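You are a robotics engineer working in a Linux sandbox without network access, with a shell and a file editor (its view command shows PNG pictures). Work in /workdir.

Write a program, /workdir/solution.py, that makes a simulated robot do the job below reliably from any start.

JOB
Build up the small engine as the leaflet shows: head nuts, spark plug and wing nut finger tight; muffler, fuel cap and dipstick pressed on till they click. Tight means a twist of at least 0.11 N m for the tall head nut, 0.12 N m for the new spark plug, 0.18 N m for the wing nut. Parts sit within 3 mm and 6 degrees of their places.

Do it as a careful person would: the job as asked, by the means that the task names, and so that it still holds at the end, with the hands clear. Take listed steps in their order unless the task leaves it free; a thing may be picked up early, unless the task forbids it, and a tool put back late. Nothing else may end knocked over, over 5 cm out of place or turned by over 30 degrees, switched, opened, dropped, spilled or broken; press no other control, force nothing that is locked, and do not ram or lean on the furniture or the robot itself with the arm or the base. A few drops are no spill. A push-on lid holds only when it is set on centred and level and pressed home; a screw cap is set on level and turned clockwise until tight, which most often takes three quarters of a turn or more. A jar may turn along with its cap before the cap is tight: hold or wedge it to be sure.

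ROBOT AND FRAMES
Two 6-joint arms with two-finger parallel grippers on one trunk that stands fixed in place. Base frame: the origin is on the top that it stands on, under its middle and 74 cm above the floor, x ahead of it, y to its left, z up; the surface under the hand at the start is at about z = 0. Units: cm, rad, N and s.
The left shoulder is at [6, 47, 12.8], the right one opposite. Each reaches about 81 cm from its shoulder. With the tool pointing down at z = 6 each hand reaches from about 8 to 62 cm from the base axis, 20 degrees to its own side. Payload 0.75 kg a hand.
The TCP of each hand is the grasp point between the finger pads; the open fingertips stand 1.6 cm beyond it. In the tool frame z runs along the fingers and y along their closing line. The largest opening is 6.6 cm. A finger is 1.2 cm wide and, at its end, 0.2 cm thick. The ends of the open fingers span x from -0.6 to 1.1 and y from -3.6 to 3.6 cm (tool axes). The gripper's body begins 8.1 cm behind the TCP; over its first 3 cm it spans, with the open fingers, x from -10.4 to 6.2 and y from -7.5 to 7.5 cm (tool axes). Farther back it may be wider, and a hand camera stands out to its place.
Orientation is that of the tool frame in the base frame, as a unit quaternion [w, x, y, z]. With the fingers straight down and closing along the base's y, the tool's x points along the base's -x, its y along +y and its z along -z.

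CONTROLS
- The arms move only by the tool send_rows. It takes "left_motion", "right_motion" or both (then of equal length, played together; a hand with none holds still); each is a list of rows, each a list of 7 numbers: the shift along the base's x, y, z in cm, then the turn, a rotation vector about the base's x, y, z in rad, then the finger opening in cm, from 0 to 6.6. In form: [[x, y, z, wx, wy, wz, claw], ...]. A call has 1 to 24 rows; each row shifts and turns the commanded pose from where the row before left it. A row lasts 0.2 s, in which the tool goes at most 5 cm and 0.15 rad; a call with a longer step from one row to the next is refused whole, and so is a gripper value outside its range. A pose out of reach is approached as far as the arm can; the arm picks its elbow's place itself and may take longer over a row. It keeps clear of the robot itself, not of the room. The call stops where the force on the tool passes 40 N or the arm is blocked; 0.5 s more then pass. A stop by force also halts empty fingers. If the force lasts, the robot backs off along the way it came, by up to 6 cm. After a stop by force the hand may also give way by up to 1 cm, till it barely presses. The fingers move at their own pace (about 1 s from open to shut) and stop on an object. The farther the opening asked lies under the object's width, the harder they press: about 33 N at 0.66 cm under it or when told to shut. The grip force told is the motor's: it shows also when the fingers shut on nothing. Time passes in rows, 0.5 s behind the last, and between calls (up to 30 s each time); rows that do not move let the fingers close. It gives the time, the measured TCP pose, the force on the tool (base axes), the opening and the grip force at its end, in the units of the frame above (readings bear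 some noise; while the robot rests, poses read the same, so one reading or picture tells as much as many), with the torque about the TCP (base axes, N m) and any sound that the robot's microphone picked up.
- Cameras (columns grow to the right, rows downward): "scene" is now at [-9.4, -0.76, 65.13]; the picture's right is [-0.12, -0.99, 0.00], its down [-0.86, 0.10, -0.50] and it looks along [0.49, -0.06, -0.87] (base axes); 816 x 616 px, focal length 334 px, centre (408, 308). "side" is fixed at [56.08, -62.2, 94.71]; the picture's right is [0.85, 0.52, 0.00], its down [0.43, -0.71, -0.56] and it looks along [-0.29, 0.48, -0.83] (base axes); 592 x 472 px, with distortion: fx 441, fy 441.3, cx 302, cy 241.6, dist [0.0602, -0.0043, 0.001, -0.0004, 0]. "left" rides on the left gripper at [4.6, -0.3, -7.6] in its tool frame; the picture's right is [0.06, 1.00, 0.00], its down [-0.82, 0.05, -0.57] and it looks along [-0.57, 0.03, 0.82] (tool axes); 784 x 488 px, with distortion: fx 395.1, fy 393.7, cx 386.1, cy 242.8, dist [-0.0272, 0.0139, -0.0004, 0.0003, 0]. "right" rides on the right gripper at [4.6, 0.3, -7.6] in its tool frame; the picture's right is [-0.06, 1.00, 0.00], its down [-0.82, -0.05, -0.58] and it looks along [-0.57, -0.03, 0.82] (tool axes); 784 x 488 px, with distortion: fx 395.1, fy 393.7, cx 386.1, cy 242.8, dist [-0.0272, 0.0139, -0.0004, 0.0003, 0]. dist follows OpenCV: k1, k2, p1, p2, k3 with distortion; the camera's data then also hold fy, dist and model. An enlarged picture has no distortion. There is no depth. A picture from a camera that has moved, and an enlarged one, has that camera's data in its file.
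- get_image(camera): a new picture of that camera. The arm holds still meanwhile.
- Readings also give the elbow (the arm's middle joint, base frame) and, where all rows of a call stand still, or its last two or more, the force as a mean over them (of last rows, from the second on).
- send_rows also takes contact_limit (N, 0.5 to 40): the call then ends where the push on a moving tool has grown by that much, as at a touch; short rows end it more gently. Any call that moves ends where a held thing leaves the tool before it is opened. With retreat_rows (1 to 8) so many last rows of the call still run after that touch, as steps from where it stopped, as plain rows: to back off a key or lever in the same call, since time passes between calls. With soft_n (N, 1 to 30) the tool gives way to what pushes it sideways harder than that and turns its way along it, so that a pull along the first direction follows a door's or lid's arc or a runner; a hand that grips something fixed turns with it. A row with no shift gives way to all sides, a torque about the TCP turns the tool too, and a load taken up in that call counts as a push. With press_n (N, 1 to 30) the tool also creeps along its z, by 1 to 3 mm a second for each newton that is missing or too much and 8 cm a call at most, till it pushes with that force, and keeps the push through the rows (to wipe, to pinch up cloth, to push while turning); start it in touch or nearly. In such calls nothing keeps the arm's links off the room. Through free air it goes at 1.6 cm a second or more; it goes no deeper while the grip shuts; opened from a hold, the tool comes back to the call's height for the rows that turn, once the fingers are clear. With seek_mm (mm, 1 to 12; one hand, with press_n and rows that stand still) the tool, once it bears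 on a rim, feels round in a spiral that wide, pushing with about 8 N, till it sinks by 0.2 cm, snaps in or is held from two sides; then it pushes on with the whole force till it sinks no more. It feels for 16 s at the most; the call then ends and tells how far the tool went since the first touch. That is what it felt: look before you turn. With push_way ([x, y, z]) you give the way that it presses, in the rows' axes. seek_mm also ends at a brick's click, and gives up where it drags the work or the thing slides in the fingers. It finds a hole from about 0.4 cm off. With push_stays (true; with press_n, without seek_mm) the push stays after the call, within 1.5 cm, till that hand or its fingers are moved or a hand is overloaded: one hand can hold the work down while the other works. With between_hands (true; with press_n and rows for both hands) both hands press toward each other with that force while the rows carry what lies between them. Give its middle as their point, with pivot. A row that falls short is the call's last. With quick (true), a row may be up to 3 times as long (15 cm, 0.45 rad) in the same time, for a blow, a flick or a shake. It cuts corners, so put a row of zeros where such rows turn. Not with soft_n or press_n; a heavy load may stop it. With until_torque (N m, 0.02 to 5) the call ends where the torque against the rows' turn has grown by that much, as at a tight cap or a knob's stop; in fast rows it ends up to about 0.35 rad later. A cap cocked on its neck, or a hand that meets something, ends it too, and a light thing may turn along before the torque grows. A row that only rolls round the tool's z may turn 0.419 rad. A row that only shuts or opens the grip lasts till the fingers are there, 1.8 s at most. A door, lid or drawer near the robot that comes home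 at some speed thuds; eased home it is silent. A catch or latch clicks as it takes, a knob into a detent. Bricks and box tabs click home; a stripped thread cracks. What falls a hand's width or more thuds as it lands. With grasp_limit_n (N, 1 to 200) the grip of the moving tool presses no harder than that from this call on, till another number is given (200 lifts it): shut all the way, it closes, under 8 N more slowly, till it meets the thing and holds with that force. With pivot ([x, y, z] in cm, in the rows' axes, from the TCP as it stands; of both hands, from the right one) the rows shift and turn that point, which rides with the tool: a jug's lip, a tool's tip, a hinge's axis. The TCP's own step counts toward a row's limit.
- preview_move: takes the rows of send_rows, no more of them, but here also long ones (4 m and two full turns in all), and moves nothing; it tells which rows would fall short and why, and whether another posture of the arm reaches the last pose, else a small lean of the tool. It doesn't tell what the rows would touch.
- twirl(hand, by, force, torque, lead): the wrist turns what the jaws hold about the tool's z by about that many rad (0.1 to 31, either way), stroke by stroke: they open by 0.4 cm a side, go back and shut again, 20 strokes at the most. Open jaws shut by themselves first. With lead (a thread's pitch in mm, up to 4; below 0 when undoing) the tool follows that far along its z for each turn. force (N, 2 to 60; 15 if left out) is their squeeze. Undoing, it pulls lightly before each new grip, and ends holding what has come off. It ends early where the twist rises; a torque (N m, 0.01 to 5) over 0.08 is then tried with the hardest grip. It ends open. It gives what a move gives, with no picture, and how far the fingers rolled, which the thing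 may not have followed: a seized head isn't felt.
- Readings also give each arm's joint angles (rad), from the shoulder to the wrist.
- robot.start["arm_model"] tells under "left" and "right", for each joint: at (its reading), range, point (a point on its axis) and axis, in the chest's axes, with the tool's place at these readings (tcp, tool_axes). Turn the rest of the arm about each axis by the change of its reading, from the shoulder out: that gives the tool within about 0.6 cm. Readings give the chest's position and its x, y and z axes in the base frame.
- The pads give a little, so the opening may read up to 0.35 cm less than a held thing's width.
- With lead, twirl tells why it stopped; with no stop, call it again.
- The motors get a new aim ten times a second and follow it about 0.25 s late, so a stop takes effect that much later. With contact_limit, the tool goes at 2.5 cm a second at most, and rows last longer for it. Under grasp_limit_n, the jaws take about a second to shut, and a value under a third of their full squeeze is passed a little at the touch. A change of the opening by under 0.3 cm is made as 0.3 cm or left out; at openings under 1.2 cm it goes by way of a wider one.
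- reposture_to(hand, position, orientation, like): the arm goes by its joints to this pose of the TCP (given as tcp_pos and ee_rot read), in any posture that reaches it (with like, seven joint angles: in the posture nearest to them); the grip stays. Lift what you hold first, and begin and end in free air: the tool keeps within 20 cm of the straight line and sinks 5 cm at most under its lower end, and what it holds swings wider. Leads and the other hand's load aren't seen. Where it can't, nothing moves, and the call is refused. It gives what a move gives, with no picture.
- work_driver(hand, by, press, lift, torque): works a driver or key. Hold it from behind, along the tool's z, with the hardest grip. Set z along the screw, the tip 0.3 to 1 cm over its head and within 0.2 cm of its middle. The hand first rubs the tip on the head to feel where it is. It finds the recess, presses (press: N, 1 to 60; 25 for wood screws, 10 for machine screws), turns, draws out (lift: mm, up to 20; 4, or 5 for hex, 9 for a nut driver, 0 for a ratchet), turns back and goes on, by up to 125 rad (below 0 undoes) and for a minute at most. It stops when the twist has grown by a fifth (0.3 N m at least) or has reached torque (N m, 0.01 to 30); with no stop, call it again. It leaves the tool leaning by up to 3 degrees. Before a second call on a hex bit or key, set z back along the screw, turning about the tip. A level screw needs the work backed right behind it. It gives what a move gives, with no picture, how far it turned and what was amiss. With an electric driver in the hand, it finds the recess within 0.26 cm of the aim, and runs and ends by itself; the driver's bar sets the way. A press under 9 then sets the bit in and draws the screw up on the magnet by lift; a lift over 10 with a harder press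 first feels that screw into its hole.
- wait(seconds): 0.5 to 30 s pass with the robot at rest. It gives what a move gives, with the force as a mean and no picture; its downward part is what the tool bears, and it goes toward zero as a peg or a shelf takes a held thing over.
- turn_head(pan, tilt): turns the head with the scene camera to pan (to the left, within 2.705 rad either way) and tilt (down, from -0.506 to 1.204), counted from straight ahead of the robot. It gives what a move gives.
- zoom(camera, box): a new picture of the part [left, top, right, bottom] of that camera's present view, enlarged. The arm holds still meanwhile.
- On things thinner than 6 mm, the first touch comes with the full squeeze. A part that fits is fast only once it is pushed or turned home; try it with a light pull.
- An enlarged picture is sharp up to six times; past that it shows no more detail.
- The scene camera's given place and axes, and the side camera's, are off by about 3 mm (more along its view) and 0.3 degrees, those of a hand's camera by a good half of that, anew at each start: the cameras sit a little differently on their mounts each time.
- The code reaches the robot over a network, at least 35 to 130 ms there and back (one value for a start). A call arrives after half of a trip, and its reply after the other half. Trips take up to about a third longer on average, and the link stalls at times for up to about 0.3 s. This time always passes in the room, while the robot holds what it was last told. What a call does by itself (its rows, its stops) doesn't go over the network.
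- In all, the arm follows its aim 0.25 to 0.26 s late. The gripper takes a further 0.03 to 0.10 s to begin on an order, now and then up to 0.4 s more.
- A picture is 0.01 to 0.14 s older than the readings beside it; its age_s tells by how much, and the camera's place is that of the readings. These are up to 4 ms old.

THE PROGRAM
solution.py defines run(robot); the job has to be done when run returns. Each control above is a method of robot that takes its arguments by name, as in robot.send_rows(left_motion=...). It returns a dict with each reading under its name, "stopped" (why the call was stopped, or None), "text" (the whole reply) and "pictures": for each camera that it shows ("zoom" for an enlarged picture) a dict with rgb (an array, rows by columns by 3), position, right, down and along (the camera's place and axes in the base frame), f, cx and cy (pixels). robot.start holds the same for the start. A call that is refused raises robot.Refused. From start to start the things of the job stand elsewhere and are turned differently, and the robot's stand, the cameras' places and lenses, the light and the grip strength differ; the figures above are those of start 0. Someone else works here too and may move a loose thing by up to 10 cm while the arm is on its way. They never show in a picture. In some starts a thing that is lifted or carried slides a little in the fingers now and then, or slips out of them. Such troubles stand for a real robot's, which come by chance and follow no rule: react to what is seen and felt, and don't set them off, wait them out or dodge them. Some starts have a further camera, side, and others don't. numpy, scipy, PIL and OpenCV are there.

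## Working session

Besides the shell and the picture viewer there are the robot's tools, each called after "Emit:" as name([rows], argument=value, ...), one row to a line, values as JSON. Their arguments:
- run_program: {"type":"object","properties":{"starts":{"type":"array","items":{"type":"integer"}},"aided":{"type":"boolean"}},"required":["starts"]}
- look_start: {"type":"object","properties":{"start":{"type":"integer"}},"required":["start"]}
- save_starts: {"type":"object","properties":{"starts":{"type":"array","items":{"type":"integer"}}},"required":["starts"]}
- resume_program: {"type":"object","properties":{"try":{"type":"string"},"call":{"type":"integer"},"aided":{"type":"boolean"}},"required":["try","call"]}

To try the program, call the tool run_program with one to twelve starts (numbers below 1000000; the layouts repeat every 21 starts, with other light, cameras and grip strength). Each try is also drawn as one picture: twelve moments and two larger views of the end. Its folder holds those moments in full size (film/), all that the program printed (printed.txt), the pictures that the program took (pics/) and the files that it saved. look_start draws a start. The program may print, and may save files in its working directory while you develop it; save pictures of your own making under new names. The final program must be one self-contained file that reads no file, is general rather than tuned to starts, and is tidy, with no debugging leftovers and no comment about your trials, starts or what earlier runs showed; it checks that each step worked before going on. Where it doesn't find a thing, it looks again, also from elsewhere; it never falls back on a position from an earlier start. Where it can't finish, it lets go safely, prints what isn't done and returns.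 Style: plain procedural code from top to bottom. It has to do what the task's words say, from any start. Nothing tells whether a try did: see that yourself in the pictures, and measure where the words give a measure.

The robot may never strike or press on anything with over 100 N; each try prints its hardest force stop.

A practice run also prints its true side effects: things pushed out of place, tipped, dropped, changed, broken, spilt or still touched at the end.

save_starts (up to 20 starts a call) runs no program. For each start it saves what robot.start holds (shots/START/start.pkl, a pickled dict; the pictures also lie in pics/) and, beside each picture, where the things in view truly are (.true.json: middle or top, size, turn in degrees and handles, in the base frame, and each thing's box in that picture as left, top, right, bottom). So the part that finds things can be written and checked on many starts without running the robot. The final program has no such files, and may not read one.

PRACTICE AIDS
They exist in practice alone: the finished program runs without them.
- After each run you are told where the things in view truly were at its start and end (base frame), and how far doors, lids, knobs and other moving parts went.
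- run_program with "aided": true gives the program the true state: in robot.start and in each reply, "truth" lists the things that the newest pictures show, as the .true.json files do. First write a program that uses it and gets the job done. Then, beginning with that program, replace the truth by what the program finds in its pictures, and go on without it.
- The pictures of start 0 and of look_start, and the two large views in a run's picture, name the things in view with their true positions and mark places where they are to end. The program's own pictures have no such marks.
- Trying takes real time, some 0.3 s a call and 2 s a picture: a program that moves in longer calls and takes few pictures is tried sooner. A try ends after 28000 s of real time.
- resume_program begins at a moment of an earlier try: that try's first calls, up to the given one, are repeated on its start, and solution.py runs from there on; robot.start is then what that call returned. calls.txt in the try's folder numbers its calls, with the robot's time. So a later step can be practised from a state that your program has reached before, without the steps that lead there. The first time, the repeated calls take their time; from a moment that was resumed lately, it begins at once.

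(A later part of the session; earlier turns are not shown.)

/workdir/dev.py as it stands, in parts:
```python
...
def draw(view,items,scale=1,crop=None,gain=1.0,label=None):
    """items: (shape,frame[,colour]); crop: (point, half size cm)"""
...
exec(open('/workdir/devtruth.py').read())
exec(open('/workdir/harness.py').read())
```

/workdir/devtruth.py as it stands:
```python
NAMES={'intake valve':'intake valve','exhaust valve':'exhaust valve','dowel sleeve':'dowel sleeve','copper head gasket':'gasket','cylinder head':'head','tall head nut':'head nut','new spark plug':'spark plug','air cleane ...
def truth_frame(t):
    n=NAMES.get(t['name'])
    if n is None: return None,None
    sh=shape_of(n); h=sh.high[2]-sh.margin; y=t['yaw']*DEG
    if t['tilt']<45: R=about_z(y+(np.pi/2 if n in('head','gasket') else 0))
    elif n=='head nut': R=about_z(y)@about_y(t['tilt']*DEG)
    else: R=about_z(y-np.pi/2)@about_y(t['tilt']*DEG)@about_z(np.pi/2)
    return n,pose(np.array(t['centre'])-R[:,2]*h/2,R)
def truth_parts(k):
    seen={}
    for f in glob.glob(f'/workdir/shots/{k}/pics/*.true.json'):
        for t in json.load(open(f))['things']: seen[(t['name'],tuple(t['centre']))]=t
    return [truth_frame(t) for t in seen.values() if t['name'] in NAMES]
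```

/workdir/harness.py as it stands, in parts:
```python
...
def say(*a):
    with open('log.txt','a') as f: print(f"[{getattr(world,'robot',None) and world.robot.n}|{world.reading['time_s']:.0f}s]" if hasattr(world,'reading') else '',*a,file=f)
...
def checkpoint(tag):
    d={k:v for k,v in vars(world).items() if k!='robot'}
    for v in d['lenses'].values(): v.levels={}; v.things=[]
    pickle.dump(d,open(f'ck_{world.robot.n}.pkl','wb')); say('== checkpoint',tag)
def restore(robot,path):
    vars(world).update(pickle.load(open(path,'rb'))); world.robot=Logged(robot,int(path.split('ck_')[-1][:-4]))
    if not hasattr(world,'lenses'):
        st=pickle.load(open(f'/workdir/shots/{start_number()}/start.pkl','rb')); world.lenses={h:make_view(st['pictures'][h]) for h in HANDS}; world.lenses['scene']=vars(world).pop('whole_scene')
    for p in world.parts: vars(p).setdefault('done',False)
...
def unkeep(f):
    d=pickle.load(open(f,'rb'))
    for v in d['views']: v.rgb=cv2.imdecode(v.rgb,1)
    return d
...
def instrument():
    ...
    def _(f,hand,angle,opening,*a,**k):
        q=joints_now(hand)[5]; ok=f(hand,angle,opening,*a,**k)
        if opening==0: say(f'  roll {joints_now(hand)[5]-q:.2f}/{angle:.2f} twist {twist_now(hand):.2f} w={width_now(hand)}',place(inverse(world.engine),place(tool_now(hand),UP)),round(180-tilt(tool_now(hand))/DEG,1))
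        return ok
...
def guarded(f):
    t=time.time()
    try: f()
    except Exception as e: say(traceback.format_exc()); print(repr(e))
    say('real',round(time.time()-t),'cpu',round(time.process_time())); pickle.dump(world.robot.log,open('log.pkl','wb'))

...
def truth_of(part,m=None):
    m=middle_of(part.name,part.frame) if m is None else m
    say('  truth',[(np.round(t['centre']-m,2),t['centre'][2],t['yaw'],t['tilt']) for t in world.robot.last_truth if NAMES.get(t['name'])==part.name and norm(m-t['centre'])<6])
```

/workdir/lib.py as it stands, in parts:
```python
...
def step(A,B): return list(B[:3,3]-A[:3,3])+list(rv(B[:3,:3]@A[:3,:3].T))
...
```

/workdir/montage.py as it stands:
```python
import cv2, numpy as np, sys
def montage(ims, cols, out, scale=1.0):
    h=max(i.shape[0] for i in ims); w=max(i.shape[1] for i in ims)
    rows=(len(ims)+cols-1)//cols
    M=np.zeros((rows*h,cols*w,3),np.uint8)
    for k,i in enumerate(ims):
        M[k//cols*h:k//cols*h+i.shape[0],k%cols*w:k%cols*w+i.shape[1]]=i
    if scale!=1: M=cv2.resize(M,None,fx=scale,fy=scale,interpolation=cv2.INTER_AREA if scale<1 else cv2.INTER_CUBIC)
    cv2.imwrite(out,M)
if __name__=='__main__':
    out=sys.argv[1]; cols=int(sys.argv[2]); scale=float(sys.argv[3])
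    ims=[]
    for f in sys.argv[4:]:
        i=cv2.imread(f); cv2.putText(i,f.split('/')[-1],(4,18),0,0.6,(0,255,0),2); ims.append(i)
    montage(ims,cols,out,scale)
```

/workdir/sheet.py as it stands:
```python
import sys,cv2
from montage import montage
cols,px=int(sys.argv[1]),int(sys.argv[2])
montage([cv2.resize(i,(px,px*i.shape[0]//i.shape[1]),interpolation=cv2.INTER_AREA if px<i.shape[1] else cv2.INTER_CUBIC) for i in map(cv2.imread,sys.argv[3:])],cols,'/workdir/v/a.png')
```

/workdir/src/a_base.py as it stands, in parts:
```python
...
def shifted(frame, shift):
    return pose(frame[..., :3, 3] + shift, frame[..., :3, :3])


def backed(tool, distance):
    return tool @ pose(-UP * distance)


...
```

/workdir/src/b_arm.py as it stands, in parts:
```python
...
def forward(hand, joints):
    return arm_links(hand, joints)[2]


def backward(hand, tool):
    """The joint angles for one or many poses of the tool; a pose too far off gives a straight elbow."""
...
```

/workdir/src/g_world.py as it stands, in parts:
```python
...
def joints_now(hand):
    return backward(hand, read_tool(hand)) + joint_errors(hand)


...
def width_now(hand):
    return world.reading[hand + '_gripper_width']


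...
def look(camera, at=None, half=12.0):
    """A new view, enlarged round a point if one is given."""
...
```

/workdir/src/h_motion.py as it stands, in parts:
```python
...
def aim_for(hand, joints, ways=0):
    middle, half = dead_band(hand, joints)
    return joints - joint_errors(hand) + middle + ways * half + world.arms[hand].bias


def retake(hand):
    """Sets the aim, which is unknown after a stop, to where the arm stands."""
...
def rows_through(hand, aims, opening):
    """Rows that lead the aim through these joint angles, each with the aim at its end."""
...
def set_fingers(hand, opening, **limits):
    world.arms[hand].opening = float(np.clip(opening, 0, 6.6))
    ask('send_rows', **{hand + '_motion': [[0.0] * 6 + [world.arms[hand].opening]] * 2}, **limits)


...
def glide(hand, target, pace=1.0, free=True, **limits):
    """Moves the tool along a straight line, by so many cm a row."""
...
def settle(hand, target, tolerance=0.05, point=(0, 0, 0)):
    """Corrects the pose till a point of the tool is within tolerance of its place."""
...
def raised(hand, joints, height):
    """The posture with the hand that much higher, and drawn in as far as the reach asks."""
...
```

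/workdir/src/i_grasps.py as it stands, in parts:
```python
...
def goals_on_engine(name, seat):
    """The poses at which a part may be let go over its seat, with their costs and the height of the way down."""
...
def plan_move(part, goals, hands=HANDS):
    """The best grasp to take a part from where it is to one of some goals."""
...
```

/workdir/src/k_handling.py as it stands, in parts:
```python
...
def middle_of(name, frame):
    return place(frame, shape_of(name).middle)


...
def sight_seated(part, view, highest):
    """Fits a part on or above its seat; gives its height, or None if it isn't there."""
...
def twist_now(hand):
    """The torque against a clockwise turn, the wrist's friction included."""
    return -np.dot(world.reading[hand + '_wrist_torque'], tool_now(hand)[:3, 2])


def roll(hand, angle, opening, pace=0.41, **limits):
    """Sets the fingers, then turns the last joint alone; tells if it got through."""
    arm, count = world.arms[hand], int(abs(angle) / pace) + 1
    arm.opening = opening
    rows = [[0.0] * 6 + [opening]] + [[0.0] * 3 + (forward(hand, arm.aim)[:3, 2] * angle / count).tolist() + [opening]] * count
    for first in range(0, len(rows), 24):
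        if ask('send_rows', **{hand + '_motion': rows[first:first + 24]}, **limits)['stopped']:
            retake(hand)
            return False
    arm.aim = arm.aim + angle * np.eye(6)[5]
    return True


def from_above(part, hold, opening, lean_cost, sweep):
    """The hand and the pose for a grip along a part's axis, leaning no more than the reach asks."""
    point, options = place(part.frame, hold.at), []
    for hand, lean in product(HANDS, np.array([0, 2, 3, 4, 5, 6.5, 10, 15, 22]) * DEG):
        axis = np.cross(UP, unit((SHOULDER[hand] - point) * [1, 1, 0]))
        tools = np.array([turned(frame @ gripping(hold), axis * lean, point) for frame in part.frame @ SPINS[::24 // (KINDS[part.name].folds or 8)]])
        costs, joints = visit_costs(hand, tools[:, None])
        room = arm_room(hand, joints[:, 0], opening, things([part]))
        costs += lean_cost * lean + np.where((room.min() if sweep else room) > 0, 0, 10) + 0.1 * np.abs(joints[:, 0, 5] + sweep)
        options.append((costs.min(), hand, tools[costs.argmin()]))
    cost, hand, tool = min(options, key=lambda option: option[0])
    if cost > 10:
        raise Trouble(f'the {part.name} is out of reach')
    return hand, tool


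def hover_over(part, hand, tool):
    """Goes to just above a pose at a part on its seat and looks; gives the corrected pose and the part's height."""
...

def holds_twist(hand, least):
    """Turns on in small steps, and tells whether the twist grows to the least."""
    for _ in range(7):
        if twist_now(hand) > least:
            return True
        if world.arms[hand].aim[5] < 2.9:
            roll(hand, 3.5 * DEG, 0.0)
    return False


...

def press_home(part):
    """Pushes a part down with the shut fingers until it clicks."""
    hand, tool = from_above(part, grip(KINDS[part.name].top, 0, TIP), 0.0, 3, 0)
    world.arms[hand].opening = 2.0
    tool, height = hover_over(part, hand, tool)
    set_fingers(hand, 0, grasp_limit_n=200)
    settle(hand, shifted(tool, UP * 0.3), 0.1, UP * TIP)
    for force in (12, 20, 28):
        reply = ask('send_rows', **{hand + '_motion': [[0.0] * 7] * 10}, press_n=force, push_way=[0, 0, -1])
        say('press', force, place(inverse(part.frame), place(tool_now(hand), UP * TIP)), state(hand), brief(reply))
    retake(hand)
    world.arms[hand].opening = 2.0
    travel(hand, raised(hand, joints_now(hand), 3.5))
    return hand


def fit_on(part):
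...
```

```bash
cd /workdir; ./lg $(ls runs | tail -1) 205 | cut -c1-125 | head -120
```

```text
[208|290s] seated head nut 0.7 0.71 n 192 at [0.01 0.03 0.68] tilt 0.4
[215|300s] roll 4.45/4.47 twist 0.13 w=1.41 [-3.01 3.96 20.78] 0.2
[218|308s] roll 5.22/5.22 twist 0.09 w=1.41 [-3.06 3.99 20.42] 0.1
[220|317s] roll 5.21/5.24 twist 0.12 w=1.43 [-3.13 4.05 20.26] 0.5
[222|325s] roll 5.21/5.24 twist 0.12 w=1.41 [-3.06 4. 20.2] 0.5
[224|334s] roll 5.21/5.24 twist 0.13 w=1.41 [-3.08 4.01 20.13] 0.5
[228|348s] roll 5.21/5.21 twist 0.14 w=1.41 [-3.02 4. 19.92] 0.4
[232|362s] roll 5.22/5.22 twist 0.14 w=1.41 [-3.03 3.96 19.86] 0.5
[235|367s] ! send_rows stopped=stopped in row 21 (left hand): the torque grew by the amount asked; the commanded pose is now 
[236|373s] roll 2.45/5.22 twist 0.37 w=1.43 [-3.02 3.96 19.86] 0.2
[238|375s] tight left
[239|375s] seated head nut -0.05 0.76 n 191 at [0.01 0. -0.06] tilt 0.1
[239|375s] truth [(([-0.05, 0.01, -0.1]), 19.6, 156.0, 0)]
[239|375s] == checkpoint nut1
[239|375s] plan head nut at [10.9 12.5 1.1] 2.75 left lean -75 [-1.4 -0. 2.4 -0.1 0.3 0.2] [-0.7 0.6 1.2 -1.3 1.6 -1.3]
[239|375s] plan head nut at [31.2 -16.5 1.1] 2.37 right lean -82 [0.8 0.2 2.2 0.1 0.6 -0.4] [0.7 0.6 1.4 1.4 1.6 1.2]
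[239|375s] plan head nut at [42.7 -0.5 1.1] 3.22 right lean -98 [0.9 1. 0.7 0. 1.5 0.6] [0.7 0.7 1.4 1.6 1.7 1.1]
[239|375s] plan head nut at [31.2 -16.5 1.1] 2.37 right lean -82 [0.8 0.2 2.2 0.1 0.6 -0.4] [0.7 0.6 1.4 1.4 1.6 1.2]
[242|384s] part head nut 0.81 n 210 off [-0.66 0.16 -0.01] [0.2 -0.1 -0.1]
[244|385s] part head nut 0.78 n 420 off [-0.66 0.2 -0.06] [0.3 -0.1 -0.2]
[249|391s] fingers (0,) w=1.62 g=28.4 F=[-2.9, -2.4, 0.8] M=[0.11, -0.02, -0.14]
[251|392s] held head nut 0.87 (0.87/0.87) n 131 off [-0.05 -0.06 -0.01] [0. 0.3 0.2] w=1.62
[254|400s] held head nut 0.76 (0.20/0.76) n 143 off [-0.06 0.15 -0.08] [-0. 0.3 -0.2] w=1.62
[257|402s] held head nut 0.72 (0.72/0.73) n 135 off [0.06 -0.01 0.03] [0. -0. 0.] w=1.62
[260|406s] over seat [0.01 0.04 0.76] w=1.62 g=29.1 F=[2.7, 3.4, 5.1] M=[-0.18, 0.1, 0.04]
[261|408s] fingers (2.72,) w=2.72 g=0.1 F=[-2.8, -2.7, -1.7] M=[0.13, -0.02, 0.0]
[263|410s] seated head nut 0.71 0.67 n 210 at [0.02 -0.03 0.64] tilt 0.1
[263|410s] == checkpoint on head nut
[266|420s] seated head nut 0.65 0.70 n 201 at [0. -0.03 0.57] tilt 0.3
[277|435s] roll 4.38/4.41 twist 0.14 w=1.41 [3.5 -3.81 20.19] 0.1
[286|449s] roll 5.21/5.23 twist 0.14 w=1.41 [3.5 -3.68 19.98] 0.2
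[292|461s] roll 5.21/5.22 twist 0.16 w=1.41 [3.52 -3.94 20.01] 0.7
[296|470s] roll 5.21/5.22 twist 0.14 w=1.41 [3.52 -4.02 19.96] 0.7
[300|479s] roll 5.21/5.23 twist 0.16 w=1.41 [3.53 -3.95 20.02] 0.3
[307|497s] roll 5.22/5.23 twist 0.17 w=1.41 [3.48 -3.91 19.82] 0.3
[314|517s] roll 5.21/5.23 twist 0.14 w=1.41 [3.51 -4.05 19.87] 0.5
[316|520s] ! send_rows stopped=stopped in row 18 (right hand): the torque grew by the amount asked; the commanded pose is now
[317|528s] roll 2.06/5.24 twist 0.00 w=1.41 [3.54 -3.99 19.81] 0.5
[318|529s] roll 0.05/0.06 twist 0.47 w=1.43 [3.55 -4.01 19.81] 0.4
[321|533s] seated head nut -0.02 0.73 n 164 at [0.02 -0. -0.07] tilt 0.1
[321|533s] truth [(([0.01, 0.14, 0.02]), 19.6, -54.0, 0)]
[321|533s] == checkpoint done head nut
[321|533s] plan head nut at [10.9 12.5 1.1] 2.43 left lean -82 [-1.4 0. 2.3 -0. 0.5 0.1] [-0.6 0.5 1.5 -1.4 1.7 -1.1]
[321|533s] plan head nut at [42.7 -0.5 1.1] 3.62 left lean -98 [-0.9 0.8 1.1 -0.1 1. -1.2] [-0.6 0.6 1.6 -1.6 1.8 -1.]
[321|533s] plan head nut at [10.9 12.5 1.1] 2.43 left lean -82 [-1.4 0. 2.3 -0. 0.5 0.1] [-0.6 0.5 1.5 -1.4 1.7 -1.1]
[324|542s] part head nut 0.84 n 210 off [0.56 0.27 0.01] [-0.4 -0.1 -0.8]
[326|544s] part head nut 0.80 n 420 off [0.55 0.28 0.] [-0.4 -0.1 -0.8]
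[331|549s] fingers (0,) w=1.62 g=29.3 F=[-2.4, 2.7, 1.4] M=[0.1, 0.04, 0.04]
[333|551s] held head nut 0.91 (0.91/0.91) n 132 off [-0.1 0. 0.01] [-0. 0.2 -0.] w=1.62
[336|560s] held head nut 0.75 (0.75/0.76) n 131 off [-0.01 0.03 0.] [0. -0. 0.] w=1.62
[339|562s] held head nut 0.77 (0.77/0.78) n 130 off [-0.01 -0.02 0.01] [0. 0.1 0.] w=1.62
[344|567s] over seat [0.01 -0.02 0.71] w=1.62 g=29.1 F=[1.2, 0.9, 6.8] M=[0.26, 0.05, 0.07]
[345|568s] fingers (2.72,) w=2.72 g=0.0 F=[0.3, 0.1, 3.3] M=[-0.03, 0.19, -0.05]
[347|570s] seated head nut 0.73 0.72 n 210 at [0.04 0.01 0.71] tilt 0.5
[347|570s] == checkpoint on head nut
[349|576s] seated head nut 0.61 0.69 n 193 at [0.07 0.03 0.56] tilt 0.8
[356|587s] roll 3.94/3.96 twist 0.08 w=1.41 [3. 3.97 20.44] 0.5
[363|598s] roll 5.20/5.21 twist 0.11 w=1.41 [3.03 3.94 20.44] 0.3
[366|606s] roll 5.20/5.22 twist 0.12 w=1.41 [2.93 4.01 20.29] 0.4
[369|614s] roll 5.21/5.22 twist 0.12 w=1.41 [2.99 3.96 20.02] 0.6
[377|633s] roll 5.22/5.23 twist 0.11 w=1.41 [2.98 3.98 20.06] 0.6
[384|651s] roll 5.23/5.23 twist 0.13 w=1.41 [2.94 3.97 19.77] 1.1
[388|668s] roll 5.21/5.22 twist 0.11 w=1.41 [2.92 4.01 19.78] 0.4
[393|679s] ! send_rows stopped=stopped in row 10 (left hand): the held thing left the tool; the commanded pose is now the mea
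[394|683s] roll 4.15/5.22 twist 0.03 w=0.0 [4.01 5.06 20.33] 1.6
[395|684s] roll 0.05/0.06 twist 0.08 w=0.0 [4.04 5.02 20.34] 1.5
[396|685s] roll 0.06/0.06 twist 0.07 w=0.0 [4.08 4.97 20.34] 1.5
[397|686s] roll 0.06/0.06 twist 0.12 w=0.0 [4.18 5.02 20.33] 1.5
[398|687s] roll 0.06/0.06 twist 0.08 w=0.0 [4.1 5.05 20.39] 1.6
[399|688s] roll 0.06/0.06 twist 0.10 w=0.0 [4.13 4.99 20.38] 1.5
[400|689s] roll 0.06/0.06 twist 0.06 w=0.0 [4.13 5.03 20.45] 1.5
[401|690s] roll 0.06/0.06 twist 0.09 w=0.0 [4.11 5.07 20.45] 1.6
[404|694s] ! send_rows stopped=stopped in row 3 (left hand): the force on the tool passed its limit at 44 N (the readings are
[405|696s] Traceback (most recent call last):
<run_path>.Trouble: the arm was held up

[405|696s] real 560 cpu 9
```

```bash
cd /workdir; python3 - <<'E'
s=open('src/k_handling.py').read()
a=s.index('def roll('); b=s.index('def from_above(')
s=s[:a]+'''def roll(hand, angle, opening, joints=None, **limits):
    """Sets the fingers and turns the last joint alone, the others resting at some angles; tells if it got through."""
    arm, count = world.arms[hand], int(abs(angle) / 0.41) + 1
    rows = [[0.0] * 6 + [opening]] * (opening != arm.opening)
    if joints is not None:
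        aim = np.r_[aim_for(hand, joints)[:5], arm.aim[5]]
        rows += [row for row, _ in rows_through(hand, [aim], opening)]
        arm.aim = aim
    rows += [[0.0] * 3 + (forward(hand, arm.aim)[:3, 2] * angle / count).tolist() + [opening]] * count
    arm.aim, arm.opening = arm.aim + angle * np.eye(6)[5], opening
    if ask('send_rows', **{hand + '_motion': rows}, **limits)['stopped']:
        retake(hand)
        return False
    return True


'''+s[b:]
a=s.index('def holds_twist('); b=s.index('def press_home(')
s=s[:a]+'''def wrist_friction(hand):
    opening, twists = world.arms[hand].opening, []
    for angle in (0.15, -0.15):
        roll(hand, angle, opening, grasp_limit_n=200)
        twists.append(twist_now(hand))
    return np.clip((twists[0] - twists[1]) / 2, 0.07, 0.2)


def screw_down(part):
    """Turns a part down its thread until it is tight: in long strokes at first, then feeling the twist step by step."""
    kind = KINDS[part.name]
    thread, face, lead = kind.thread, 2 * np.pi / kind.folds, kind.thread.pitch / (2 * np.pi)
    opening, end = thread.hold.width + 0.75, face * (5.4 // face) / 2
    hand, tool = from_above(part, thread.hold, opening, 25, end)
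    arm = world.arms[hand]
    arm.opening = opening
    tool, first = hover_over(part, hand, tool)
    glide(hand, backed(tool, 1.2), 0.6)
    settle(hand, tool, 0.07, UP)
    friction, height, twist, met = wrist_friction(hand), min(first, kind.stop), 0.0, False
    while twist < thread.twist and height > -0.4:
        joints = backward(hand, shifted(tool, UP * (max(height, 0) - first)))
        if arm.aim[5] > end - 0.05 and twist < 0.06 or arm.aim[5] > 2.9:
            roll(hand, -face * ((arm.aim[5] + end + 0.1) // face), opening, joints)
            settle(hand, forward(hand, np.r_[joints[:5], joints_now(hand)[5]]), 0.2, UP)
        before, free = joints_now(hand)[5], min(end - arm.aim[5], (height - 0.12) / lead)
        if free > 0.5 and not met:
            met = not roll(hand, free, 0.0, joints if arm.opening else None, until_torque=0.15)
        else:
            roll(hand, 0.07 if twist > 0.06 else 0.3, 0.0, joints if arm.opening else None)
        twist, height = twist_now(hand) - friction, height - max(joints_now(hand)[5] - before, 0.05) * lead
        if width_now(hand) < thread.hold.width / 2:
            twist, height = 0.0, -1.0
    set_fingers(hand, opening + 0.3)
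    glide(hand, forward(hand, raised(hand, joints_now(hand), 3)), 0.7)
    return hand if twist >= thread.twist else None


'''+s[b:]
open('src/k_handling.py','w').write(s)
s=open('harness.py').read()
s=s.replace("if opening==0: say(","if opening==0 and (angle>.4 or twist_now(hand)>.19): say(")
open('harness.py','w').write(s)
E
cat > solution.py <<'E'
import sys; sys.path.insert(0,'/workdir')
exec(open('/workdir/dev.py').read())
def run(robot):
    instrument()
    def job():
        restore(robot,'/workdir/runs/020_start6/ck_347.pkl')
        p=[p for p in world.parts if p.name=='head nut' and p.frame[2,3]>10 and not p.done][0]
        h=screw_down(p); say('tight',h); sight_seated(p,look('left'),1); truth_of(p); p.done=True; checkpoint('nut3')
        for name,seat in [('head nut',KINDS['head nut'].seats[3])]+[(n,KINDS[n].seats[0]) for n in ('spark plug','pan','element','lid','wing nut')]:
            goals=goals_on_engine(name,seat)
            p=min((p for p in world.parts if p.name==name and not p.done),key=lambda p:plan_move(p,goals).cost); p.seat=seat
            fit_on(p)
    guarded(job)
E
```

```text
(no output)
```

Emit:
resume_program(try="020_start6", call=347, aided=true)

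```text
start 6: the program ran to its end; ended at 1236 s after 496 calls; force stops 0; side effects: none; picture: runs/021_start6/film.png
truly, at the start (base frame, cm): intake valve middle [34.3, -23.5, 0.7], turned -171.0 degrees; exhaust valve middle [42.2, -7.1, 0.7], turned -113.0 degrees; dowel sleeve middle [12.1, 4.5, 0.7], turned 107.0 degrees; dowel sleeve middle [15.3, 22.7, 0.7], turned -72.0 degrees; copper head gasket middle [40.6, 30.6, 1.3], turned -71.0 degrees; cylinder head middle [23.9, 27.5, 1.5], turned -75.0 degrees; air cleaner pan middle [51.2, 0.2, 0.7], turned 20.0 degrees; pleated element middle [15.9, -15.8, 1.8], turned 127.0 degrees; air cleaner lid middle [24.4, -38.9, 0.6], turned 0.0 degrees; tank strainer middle [9.2, 30.8, 1.6], turned 27.0 degrees; tall head nut middle [45.8, 8.5, 0.9], turned -170.0 degrees; tall head nut middle [11.3, 14.0, 0.9], turned 95.0 degrees; tall head nut middle [30.1, -17.6, 0.9], turned -116.0 degrees; tall head nut middle [41.1, -0.5, 0.9], turned -160.0 degrees; new spark plug middle [40.9, -29.5, 6.4], turned -88.0 degrees; wing nut middle [24.9, -18.4, 0.8], turned -117.0 degrees
truly, at the end (base frame, cm): intake valve middle [34.3, -23.5, 0.8], turned -171.0 degrees; exhaust valve middle [42.2, -7.1, 0.7], turned -113.0 degrees; copper head gasket middle [27.0, 2.4, 16.1], turned -90.0 degrees; cylinder head middle [27.0, 2.4, 17.6], turned -90.0 degrees; air cleaner pan middle [23.9, -8.0, 15.7], turned 28.0 degrees; pleated element middle [24.0, -8.1, 17.1], turned 89.0 degrees; air cleaner lid middle [24.0, -8.1, 18.6], turned 30.0 degrees; tank strainer middle [9.2, 30.8, 1.6], turned 27.0 degrees; tall head nut middle [24.0, 6.5, 19.6], turned 156.0 degrees; tall head nut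 middle [30.0, 6.5, 19.6], turned 34.0 degrees; tall head nut middle [30.6, -1.5, 19.6], turned -54.0 degrees; tall head nut middle [23.4, -1.5, 19.6], turned -179.0 degrees; new spark plug middle [27.0, 1.2, 21.6], turned -52.0 degrees; wing nut middle [24.0, -8.0, 20.3], turned -41.0 degrees; muffler middle [23.8, 38.4, 2.1], turned 15.0 degrees; fuel cap middle [45.9, 18.1, 1.0], turned 51.0 degrees
```

```bash
cd /workdir; ./lg $(ls runs | tail -1) 205 | cut -c1-125 | head -120
```

```text
[349|576s] seated head nut 0.61 0.71 n 192 at [0.04 0.03 0.53] tilt 0.7
[360|589s] roll 3.94/3.96 twist 0.13 w=1.41 [2.94 4.01 20.11] 1.0
[363|599s] roll 5.23/5.23 twist 0.10 w=1.41 [2.99 3.97 20.3] 0.5
[365|608s] roll 5.21/5.24 twist 0.13 w=1.41 [3.08 3.94 20.14] 0.4
[367|616s] roll 5.21/5.24 twist 0.13 w=1.41 [3. 3.97 20.02] 0.7
[369|626s] roll 5.03/5.05 twist 0.08 w=1.41 [2.98 3.97 19.92] 0.7
[423|682s] roll 0.07/0.07 twist 0.27 w=1.41 [3.05 3.91 19.79] 0.4
[424|683s] roll 0.07/0.07 twist 0.36 w=1.41 [3.03 3.91 19.79] 0.4
[425|685s] fingers (2.78,) w=2.81 g=0.0 F=[3.3, -5.4, 3.3] M=[0.09, 0.14, -0.03]
[426|687s] tight left
[427|687s] seated head nut -0.13 0.74 n 193 at [0.04 0.01 -0.13] tilt 0.1
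[427|687s] truth [(([-0.08, 0.11, 0.06]), 19.6, 34.0, 0)]
[427|687s] == checkpoint nut3
[427|687s] plan head nut at [42.7 -0.5 1.1] 3.46 right lean -98 [0.9 1. 0.7 0. 1.5 0.6] [1.6 0.3 2.1 -2. 1.3 -0.7]
[427|687s] plan head nut at [42.7 -0.5 1.1] 3.46 right lean -98 [0.9 1. 0.7 0. 1.5 0.6] [1.6 0.3 2.1 -2. 1.3 -0.7]
[430|697s] part head nut 0.71 n 207 off [-0.37 0.26 -0.06] [-0. 0.1 0.1]
[438|704s] part head nut 0.71 n 413 off [-0.35 0.25 -0.14] [0.1 -0.2 -0.4]
[441|708s] fingers (0,) w=1.62 g=28.9 F=[13.7, 19.7, 0.1] M=[-0.15, 0.04, 0.05]
[443|709s] held head nut 0.86 (0.86/0.86) n 135 off [-0.11 -0.05 -0.04] [-0. 0.4 0.3] w=1.62
[446|721s] held head nut 0.79 (0.25/0.79) n 140 off [0.04 0.13 0.07] [-0. 0.3 0.2] w=1.62
[449|723s] held head nut 0.78 (0.78/0.78) n 141 off [0.01 0.01 -0.02] [0. 0. -0.] w=1.62
[453|727s] over seat [-0. -0.06 0.76] w=1.62 g=29.1 F=[-0.7, 0.4, 6.4] M=[-0.18, 0.18, 0.0]
[454|728s] fingers (2.72,) w=2.72 g=0.0 F=[0.5, 0.6, 3.2] M=[-0.05, -0.22, -0.05]
[456|730s] seated head nut 0.75 0.63 n 205 at [0.04 -0.04 0.75] tilt 0.3
[456|730s] == checkpoint on head nut
[459|737s] seated head nut 0.71 0.70 n 202 at [0.01 -0.04 0.63] tilt 0.3
[466|748s] roll 4.53/4.54 twist 0.13 w=1.41 [-3.65 -4. 20.7] 0.5
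[468|757s] roll 5.22/5.24 twist 0.19 w=1.41 [-3.67 -3.93 20.46] 0.5
[471|765s] roll 5.22/5.23 twist 0.11 w=1.41 [-3.64 -4.07 20.46] 0.3
[473|774s] roll 5.21/5.24 twist 0.12 w=1.41 [-3.67 -4.01 20.17] 0.3
[475|782s] roll 5.21/5.24 twist 0.13 w=1.41 [-3.68 -4.01 20.05] 0.3
[478|791s] roll 4.42/4.43 twist 0.13 w=1.41 [-3.67 -3.98 19.96] 0.4
[508|824s] roll 0.29/0.30 twist 0.45 w=1.43 [-3.67 -4.03 19.69] 0.2
[509|825s] fingers (2.78,) w=2.82 g=0.1 F=[-3.0, -8.6, -6.2] M=[0.12, -0.05, 0.13]
[511|826s] seated head nut -0.14 0.67 n 211 at [0.03 0.01 -0.12] tilt 0.4
[511|826s] truth [(([-0.01, 0.06, 0.07]), 19.6, -179.0, 0)]
[511|826s] == checkpoint done head nut
[511|826s] plan spark plug at [40.9 -29.5 2.8] 0.94 right lean 7 [0.5 0.2 2. 0. 0.9 -0.1] [1.2 0.5 0.8 -0. 1.6 0.1]
[511|826s] plan spark plug at [40.9 -29.5 2.8] 0.94 right lean 7 [0.5 0.2 2. 0. 0.9 -0.1] [1.2 0.5 0.8 -0. 1.6 0.1]
[513|831s] part spark plug 0.51 n 233 off [-0.27 -0.21 -0.26] [0.2 0. 0.]
[517|835s] part spark plug 0.48 n 457 off [-0.25 -0.19 -0.27] [0.3 0.2 -0.]
[520|838s] fingers (0,) w=1.97 g=29.1 F=[8.1, 2.5, 0.6] M=[0.06, -0.14, 0.05]
[522|840s] held spark plug 0.48 (0.48/0.34) n 221 off [0.05 -0.05 0.01] [0.3 -0.3 -0.] w=1.97
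[524|844s] held spark plug 0.45 (0.45/0.35) n 223 off [0.04 -0.01 0.01] [0.1 0.1 -0.] w=1.97
[527|846s] held spark plug 0.36 (0.36/0.29) n 223 off [0.01 -0.01 0.] [-0.2 0.2 0.] w=1.97
[530|850s] over seat [0.05 -0.01 0.78] w=1.97 g=28.7 F=[7.7, 19.5, 6.2] M=[-0.13, 0.0, 0.05]
[531|850s] over seat [0.05 -0.01 0.8] w=1.97 g=29.0 F=[7.8, 18.2, 6.0] M=[-0.16, 0.01, 0.11]
[532|852s] fingers (3.0700000000000003,) w=3.08 g=0.1 F=[8.9, 17.7, 6.5] M=[-0.19, 0.01, 0.07]
[534|854s] seated spark plug 0.41 0.48 n 269 at [0.08 -0.05 0.41] tilt 0.5
[534|854s] == checkpoint on spark plug
[537|864s] seated spark plug 0.47 0.59 n 243 at [0.04 -0.01 0.41] tilt 0.2
[546|876s] roll 4.05/4.08 twist 0.09 w=1.97 [0. -1.3 20.49] 0.5
[548|884s] roll 5.21/5.24 twist 0.11 w=1.97 [0. -1.27 20.06] 0.5
[551|893s] roll 5.21/5.23 twist 0.07 w=1.97 [0.04 -1.28 20.13] 0.5
[553|901s] roll 3.11/3.15 twist 0.11 w=1.97 [0.04 -1.33 19.95] 0.4
[581|929s] roll 0.30/0.30 twist 0.30 w=1.97 [0.08 -1.28 19.76] 0.5
[582|930s] fingers (3.4699999999999998,) w=3.49 g=0.0 F=[2.7, -6.7, 3.5] M=[0.13, -0.02, 0.0]
[584|932s] seated spark plug -0.23 0.59 n 220 at [-0.07 -0.11 -0.28] tilt 1.4
[584|932s] truth [(([0.01, 0.06, 0.42]), 21.6, -52.0, 0)]
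[584|932s] == checkpoint done spark plug
[584|932s] plan pan at [51.2 0.2 0.] 1.03 right lean 22 [0.8 0.9 0.8 0. 1. -0.1] [1.2 -0. 1.8 -0.1 0.9 0.2]
[584|932s] plan pan at [51.2 0.2 0.] 1.03 right lean 22 [0.8 0.9 0.8 0. 1. -0.1] [1.2 -0. 1.8 -0.1 0.9 0.2]
[588|947s] part pan 0.76 n 192 off [-0.1 -0.17 -0.31] [0.3 -0.1 0.]
[588|947s] plan pan at [51.1 0. -0.3] 1.71 right lean 22 [0.8 0.9 0.8 0. 1. -0.1] [1.2 -0. 1.8 -0.1 0.9 0.2]
[590|948s] part pan 0.75 n 190 off [0.03 0.01 -0.01] [0.1 -0. -0.]
[599|956s] part pan 0.72 n 379 off [0.01 0.01 -0.] [0.2 -0. 0.]
[608|965s] fingers (0,) w=5.64 g=28.6 F=[-2.4, -3.7, 3.3] M=[-0.05, 0.16, 0.09]
[610|966s] held pan 0.69 (0.69/0.68) n 170 off [-0.05 -0.08 -0.05] [0.2 -0.1 -0.1] w=5.63
[612|971s] held pan 0.68 (0.68/0.57) n 169 off [0.01 -0.01 -0.01] [0.1 0.1 -0.1] w=5.63
[614|972s] held pan 0.48 (0.48/0.55) n 169 off [0.02 -0. 0.01] [0.1 -0. -0.] w=5.63
[617|975s] over seat [-0.05 0.05 4.59] w=5.63 g=28.9 F=[1.6, -0.2, 4.3] M=[-0.17, 0.08, 0.08]
[618|980s] over seat [-0.07 -0.04 0.08] w=5.63 g=28.4 F=[1.0, 1.0, 3.7] M=[-0.14, 0.08, 0.03]
[619|981s] fingers (6.7299999999999995,) w=6.6 g=0.0 F=[1.1, 1.1, 3.7] M=[-0.07, 0.02, 0.07]
[621|982s] seated pan 0.04 0.68 n 176 at [-0.02 0.02 -0.03] tilt 0.4
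[621|982s] == checkpoint on pan
[621|982s] truth [(([-0.01, 0.06, 0.13]), 15.7, 28.0, 0)]
[621|982s] == checkpoint done pan
[621|982s] plan element at [15.9 -15.8 0.] 0.28 right lean 7 [1.2 0. 2.2 0.1 0.8 -0.5] [1.1 0.1 1.5 -0. 1.4 0.1]
[621|982s] plan element at [15.9 -15.8 0.] 0.28 right lean 7 [1.2 0. 2.2 0.1 0.8 -0.5] [1.1 0.1 1.5 -0. 1.4 0.1]
[623|986s] part element 0.82 n 220 off [-0.22 0.06 -0.17] [0.1 0.1 -0.]
[626|989s] part element 0.78 n 438 off [-0.21 0.05 -0.12] [0.2 0.1 0.]
[628|992s] fingers (0,) w=4.91 g=13.0 F=[-0.1, -1.3, 4.6] M=[-0.09, -0.14, -0.01]
[630|993s] held element 0.73 (0.73/0.76) n 202 off [-0.05 -0.09 -0.01] [0.1 -0. -0.] w=4.91
[632|997s] held element 0.69 (0.69/0.68) n 202 off [-0.04 0.01 -0.01] [-0.1 0.1 0.] w=4.91
[635|999s] held element 0.71 (0.71/0.71) n 202 off [-0.02 -0.02 -0.01] [0.1 -0.1 -0.] w=4.91
[640|1004s] over seat [0.02 0.03 4.3] w=4.91 g=12.8 F=[4.8, 11.9, 3.5] M=[-0.17, 0.02, 0.06]
[641|1009s] over seat [0.05 0.02 0.07] w=4.91 g=12.8 F=[1.7, 1.2, 3.0] M=[-0.12, 0.07, 0.12]
[642|1010s] fingers (6.01,) w=6.02 g=0.1 F=[0.3, -0.4, 2.4] M=[-0.1, 0.11, 0.07]
[644|1012s] seated element -0.13 0.74 n 216 at [0.07 -0.02 -0.1] tilt 0.3
[644|1012s] == checkpoint on element
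[644|1012s] truth [(([-0.01, 0. , 0.16]), 17.1, 89.0, 0)]
[644|1012s] == checkpoint done element
[644|1012s] plan lid at [24.4 -38.9 0.] 0.84 right lean 0 [0.4 -0.2 2.6 0. 0.8 -0.1] [1.1 0.2 1.4 -0. 1.5 0.1]
[644|1012s] plan lid at [24.4 -38.9 0.] 0.84 right lean 0 [0.4 -0.2 2.6 0. 0.8 -0.1] [1.1 0.2 1.4 -0. 1.5 0.1]
[646|1016s] part lid 0.82 n 136 off [-0.35 -0.09 -0.24] [-0.1 0.4 0.]
[650|1019s] part lid 0.82 n 274 off [-0.35 -0.09 -0.22] [-0. 0.4 0.]
[653|1023s] fingers (0,) w=5.68 g=28.7 F=[0.0, 3.1, 2.2] M=[-0.15, -0.01, -0.05]
[655|1025s] held lid 0.84 (0.84/0.84) n 119 off [0.03 -0.06 -0.05] [-0.2 -0.1 -0.] w=5.68
[657|1028s] held lid 0.75 (0.75/0.76) n 119 off [0.05 -0.01 0.03] [-0.1 0.2 0.] w=5.68
[660|1030s] held lid 0.74 (0.74/0.76) n 120 off [-0.03 -0.03 -0.04] [-0. 0.1 0.] w=5.68
[663|1034s] over seat [-0.03 0.01 0.57] w=5.68 g=29.1 F=[1.8, 1.0, 3.7] M=[-0.13, 0.0, 0.05]
[664|1035s] over seat [0.01 -0.05 0.05] w=5.68 g=28.8 F=[5.5, 11.9, 3.3] M=[-0.08, 0.08, 0.05]
[665|1036s] fingers (6.779999999999999,) w=6.6 g=0.0 F=[5.8, 11.0, 2.6] M=[0.02, 0.01, 0.08]
[667|1038s] seated lid -0.04 0.77 n 137 at [0.02 -0.05 -0.01] tilt 0.5
[667|1038s] == checkpoint on lid
[667|1038s] truth [(([0.04, 0.02, 0.07]), 18.6, 30.0, 0)]
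[667|1038s] == checkpoint done lid
[667|1038s] plan wing nut at [25.8 -18.9 0.8] 3.06 right lean -98 [0.9 0.2 2.1 0.2 0.9 1.3] [0.7 0.6 1.6 1.5 2. 1.]
[667|1038s] plan wing nut at [25.8 -18.9 0.8] 3.06 right lean -98 [0.9 0.2 2.1 0.2 0.9 1.3] [0.7 0.6 1.6 1.5 2. 1.]
[669|1044s] part wing nut 0.51 n 202 off [-0.16 -0.01 -0.27] [0.2 0. -0.5]
[673|1047s] part wing nut 0.57 n 418 off [-0.13 -0.06 -0.38] [0.1 0. -0.]
[682|1056s] fingers (0,) w=3.47 g=29.2 F=[5.4, 6.6, -0.3] M=[-0.04, 0.15, -0.03]
[684|1057s] held wing nut 0.57 (0.57/0.58) n 204 off [0.04 0.01 0.] [-0.1 0.9 0.8] w=3.47
[687|1064s] held wing nut 0.70 (0.61/0.70) n 192 off [0.11 0.01 -0.22] [0. -0.4 -0.3] w=3.47
[689|1065s] held wing nut 0.67 (0.67/0.67) n 205 off [-0.03 -0.03 -0.01] [-0. -0.1 0.1] w=3.47
[691|1068s] over seat [0.01 -0. 0.68] w=3.47 g=29.5 F=[0.0, -1.1, 6.1] M=[-0.2, 0.0, -0.03]
[692|1070s] fingers (4.57,) w=4.56 g=0.2 F=[-1.8, -1.5, -1.0] M=[0.01, -0.17, -0.05]
[694|1072s] seated wing nut 0.61 0.63 n 222 at [-0.07 -0. 0.49] tilt 0.4
[694|1072s] == checkpoint on wing nut
[697|1081s] seated wing nut 0.42 0.62 n 261 at [-0.02 -0. 0.42] tilt 0.5
```

```bash
cd /workdir; ./lg 021_start6 698 | cut -c1-125; cd runs/021_start6/ov; python3 ../../../sheet.py 4 330 0517* 0522* 0537* 0584* 0673* 0689* 0697* $(ls | tail -1) 2>&1 | tail -1 || true; cd /workdir; python3 sheet.py 4 330 runs/021_start6/ov/{0517,0522,0537,0584,0673,0689,0697}* runs/021_start6/ov/$(ls runs/021_start6/ov | tail -1)
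```

```text
[705|1091s] roll 3.12/3.14 twist 0.15 w=3.25 [-3.09 -10.51 20.22] 0.9
[708|1095s] ! send_rows stopped=stopped in row 10 (right hand): the torque grew by the amount asked; the commanded pose is no
[709|1099s] roll 2.93/3.13 twist 0.18 w=3.47 [-3.07 -10.51 20.65] 0.5
[721|1112s] roll 0.07/0.07 twist 0.21 w=3.47 [-3.08 -10.53 20.61] 0.8
[767|1158s] roll 0.07/0.07 twist 0.20 w=3.28 [-3.14 -10.56 20.13] 1.2
[783|1173s] roll 0.07/0.07 twist 0.19 w=3.43 [-3.06 -10.48 20.34] 0.5
[793|1182s] roll 0.07/0.07 twist 0.20 w=3.43 [-3.05 -10.49 20.31] 0.7
[841|1232s] roll 0.27/0.30 twist 0.22 w=0.26 [-2.29 -11.12 20.25] 0.7
[842|1234s] fingers (4.6499999999999995,) w=4.69 g=0.2 F=[0.8, -0.8, -0.8] M=[-0.11, 0.08, 0.05]
[843|1236s] truth [(([0.09, 0.08, -0.25]), 20.3, -41.0, 0)]
[843|1236s] == checkpoint done wing nut
[843|1236s] real 1020 cpu 18
```

View /workdir/v/a.png

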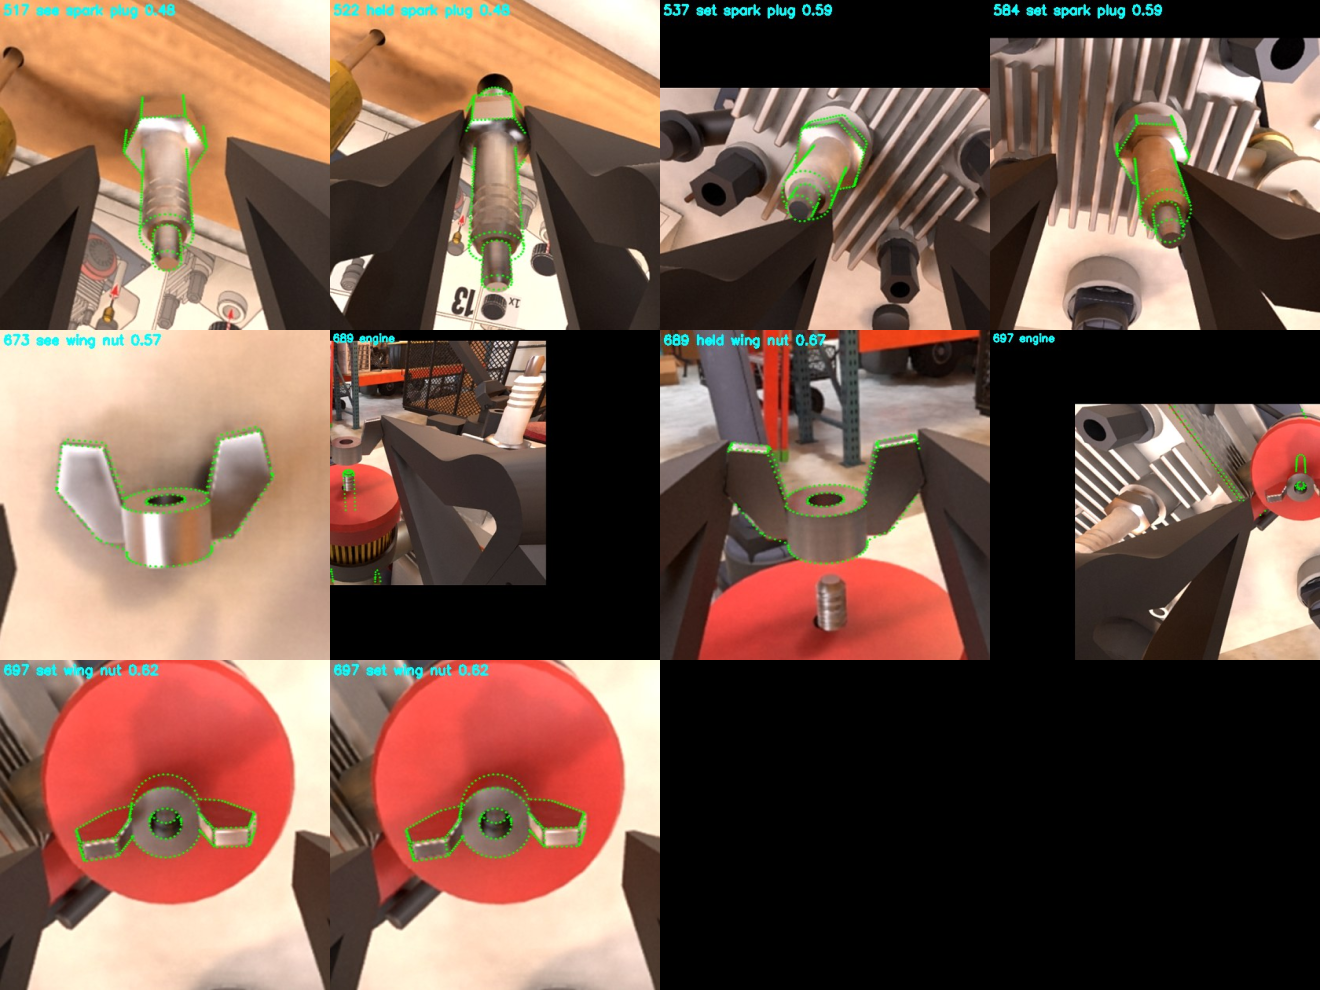

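```bash
cd /workdir; cat pfit.py m_head.py | head -60; ls runs/021_start6/views | tr '\n' ' '; cat > t_v.py <<'E'
exec(open('/workdir/dev.py').read())
out=[]
for f in ['0517_see_spark_plug','0522_held_spark_plug','0527_held_spark_plug']:
    d=unkeep(f'runs/021_start6/views/{f}.pkl'); out.append(draw(d['views'][0],[],crop=(middle_of('spark plug',d['frame']),3.6,420),gain=1.2))
d=unkeep('runs/021_start6/views/0687_held_wing_nut.pkl'); F=[f for n,f in d['things'] if n=='spark plug'][0]
out.append(draw(d['views'][0],[],crop=(middle_of('spark plug',F),6,420),gain=1.2))
montage(out,4,'v/a.png')
E
python3 t_v.py
```

```text
from dev import *
from lib import tcp, CAM
def all_edges(solids,pitch,eye):
    S=[solid_edges(s,pitch) for s in solids if s.edges]; cr=np.vstack([s[0] for s in S]); fl=np.vstack([s[1] for s in S])
    return cr,fl
def edges_at(crfl,eye):
    g,real=contour(crfl[1],eye); return np.vstack([crfl[0],g]),np.r_[np.ones(len(crfl[0]),bool),real]
def refine(maker,P,names,obs,pitch,step,reaches,sig=0.3,verbose=True):
    """obs: list of dict(views=[...], frame=T0, free=freedom, a=amounts)"""
    P=dict(P); P0=dict(P)
    for reach in reaches:
        sh=build(maker(P),pitch,step,0.4); base=(sh.creases,sh.flanks); D=[]
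        for n in names:
            for e in (1e-5,-1e-5):
                Q=dict(P); Q[n]+=e; d=all_edges(maker(Q),pitch,None)
                if len(d[0])==len(base[0]) and len(d[1])==len(base[1]): break
            D.append((d,e))
        m=len(names); N=m+6*len(obs); rows=[];
        for k,o in enumerate(obs):
            T=moved(o['frame'],o['free'],o['a']); o['n']=0; sc_=[]
            for v in o['views']:
                eye=place(inverse(T),v.frame[:3,3]); E,real=edges_at(base,eye)
                idx=np.nonzero(real&(np.abs(distance_to(sh,E[:,:3]))<0.6*step)&(norm(np.cross(E[:,3:],unit(eye-E[:,:3])),axis=1)>0.25))[0]
                idx=idx[unhidden(v,place(T,E[idx,:3]))]; idx=idx[~hidden_by_shape(sh,np.eye(4),E[idx,:3],eye)]
                if len(idx)<8: continue
                pts=place(T,E[idx,:3]); s=pixels_per_cm(v,np.median(pts,0)); span=max(reach*s,1.6)
                px,nr=edge_pixels(v,T,E[idx]); off,sure=seek_edges(v,px,nr,span)
                J=np.zeros((len(idx),N)); J[:,m+6*k:m+6*k+6]=edge_rates(v,pts,nr,o['free'])
                for j,(d,e) in enumerate(D): J[:,j]=((project(v,place(T,edges_at(d,eye)[0][idx,:3]))-px)*nr).sum(1)/e
                rows.append(np.c_[J,off,sure,np.full(len(idx),span),np.full(len(idx),np.hypot(.3,.008*s)*2)]); o['n']+=len(idx)
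                sc_.append(np.mean(sure*np.exp(-.5*(off/np.hypot(.8,.025*s))**2)))
            o['score']=np.round(sc_,2)
        R=np.vstack(rows); J=R[:,:N]; off,sure,span,noise=R[:,N:].T; x=np.zeros(N)
        cur=np.r_[[P[n]-P0[n] for n in names],np.concatenate([o['a'] for o in obs])]; pr=np.r_[np.full(m,1/sig**2),np.ones(N-m)]
        for w in (.7,.5,.35,.3):
            W=sure/(1+((off-J@x)/(w*span))**2)**2/noise**2; H=np.diag(pr)+(J.T*W)@J; x=np.linalg.solve(H,(J.T*W)@off-pr*cur)
        for j,n in enumerate(names): P[n]+=x[j]
        for k,o in enumerate(obs): o['a']=o['a']+x[m+6*k:m+6*k+6]
    sd=np.sqrt(np.diag(np.linalg.inv(H)))
    if verbose: print(', '.join(f'{n}={P[n]:.3f}'+(f'(±{sd[j]:.2f})' if sd[j]>.02 else '') for j,n in enumerate(names)))
    return P
def hand_view(e):
    h=e['cam']; v=make_view(loadcam(e['f']))
    if h in('left','right'):
        T=tcp(e['r'],h); v.hulls=[hull_planes(place(T,p),0.15) for p in hand_pieces(e['r'][h+'_gripper_width'])[:4]]
    return v
from pfit import *
def head(P):
    S=[prism(oblong(-4.7,4.7,-5.2,5.2,1.0),0,P['base'])]
    t=P['t']
    for k in range(6):
        y=(k-2.5)*P['pitch']; S+=[prism(oblong(*sp,y-t,y+t),.8,P['fin']) for sp in ([(-P['L'],-1.2),(1.2,P['L'])] if y<0 else [(-P['L'],P['L'])])]
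    for sg,a in((1,'p'),(-1,'m')):
        for k in range(3):
            y=sg*(P['s0'+a]+k*P['sp']); S+=[prism(oblong(-P['l'+a],P['l'+a],y-t,y+t),.8,P['sfin'])]
    for at,i,o,top in [*zip(STUDS,(P['r1'],P['r1'],P['r2'],P['r2']),[P['ro']]*4,[P['boss']]*4),((0,P['py']),P['pi'],P['po'],P['pt'])]:
        S+=[rod(i,-1,4,at,hollow=True,edges=False),lathe([(i,0),(o,0),(o,top),(i,top)],at)]
    return S
P=dict(base=1.1,t=.12,pitch=.88,fin=3,L=4.5,s0p=3.08,s0m=3.08,sp=.88,lp=1.5,lm=1.5,sfin=3,r1=.62,r2=.44,ro=1.1,boss=2.1,py=-1.2,pi=.72,po=1.35,pt=3)
obs=[]
0349_set_head_nut.pkl 0427_set_head_nut.pkl 0430_see_head_nut.pkl 0438_see_head_nut.pkl 0443_held_head_nut.pkl 0446_held_head_nut.pkl 0449_held_head_nut.pkl 0456_set_head_nut.pkl 0459_set_head_nut.pkl 0511_set_head_nut.pkl 0513_see_spark_plug.pkl 0517_see_spark_plug.pkl 0522_held_spark_plug.pkl 0524_held_spark_plug.pkl 0527_held_spark_plug.pkl 0534_set_spark_plug.pkl 0537_set_spark_plug.pkl 0584_set_spark_plug.pkl 0588_see_pan.pkl 0590_see_pan.pkl 0599_see_pan.pkl 0610_held_pan.pkl 0612_held_pan.pkl 0614_held_pan.pkl 0621_set_pan.pkl 0623_see_element.pkl 0626_see_element.pkl 0630_held_element.pkl 0632_held_element.pkl 0635_held_element.pkl 0644_set_element.pkl 0646_see_lid.pkl 0650_see_lid.pkl 0655_held_lid.pkl 0657_held_lid.pkl 0660_held_lid.pkl 0667_set_lid.pkl 0669_see_wing_nut.pkl 0673_see_wing_nut.pkl 0684_held_wing_nut.pkl 0687_held_wing_nut.pkl 0689_held_wing_nut.pkl 0694_set_wing_nut.pkl 0697_set_wing_nut.pkl 
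```

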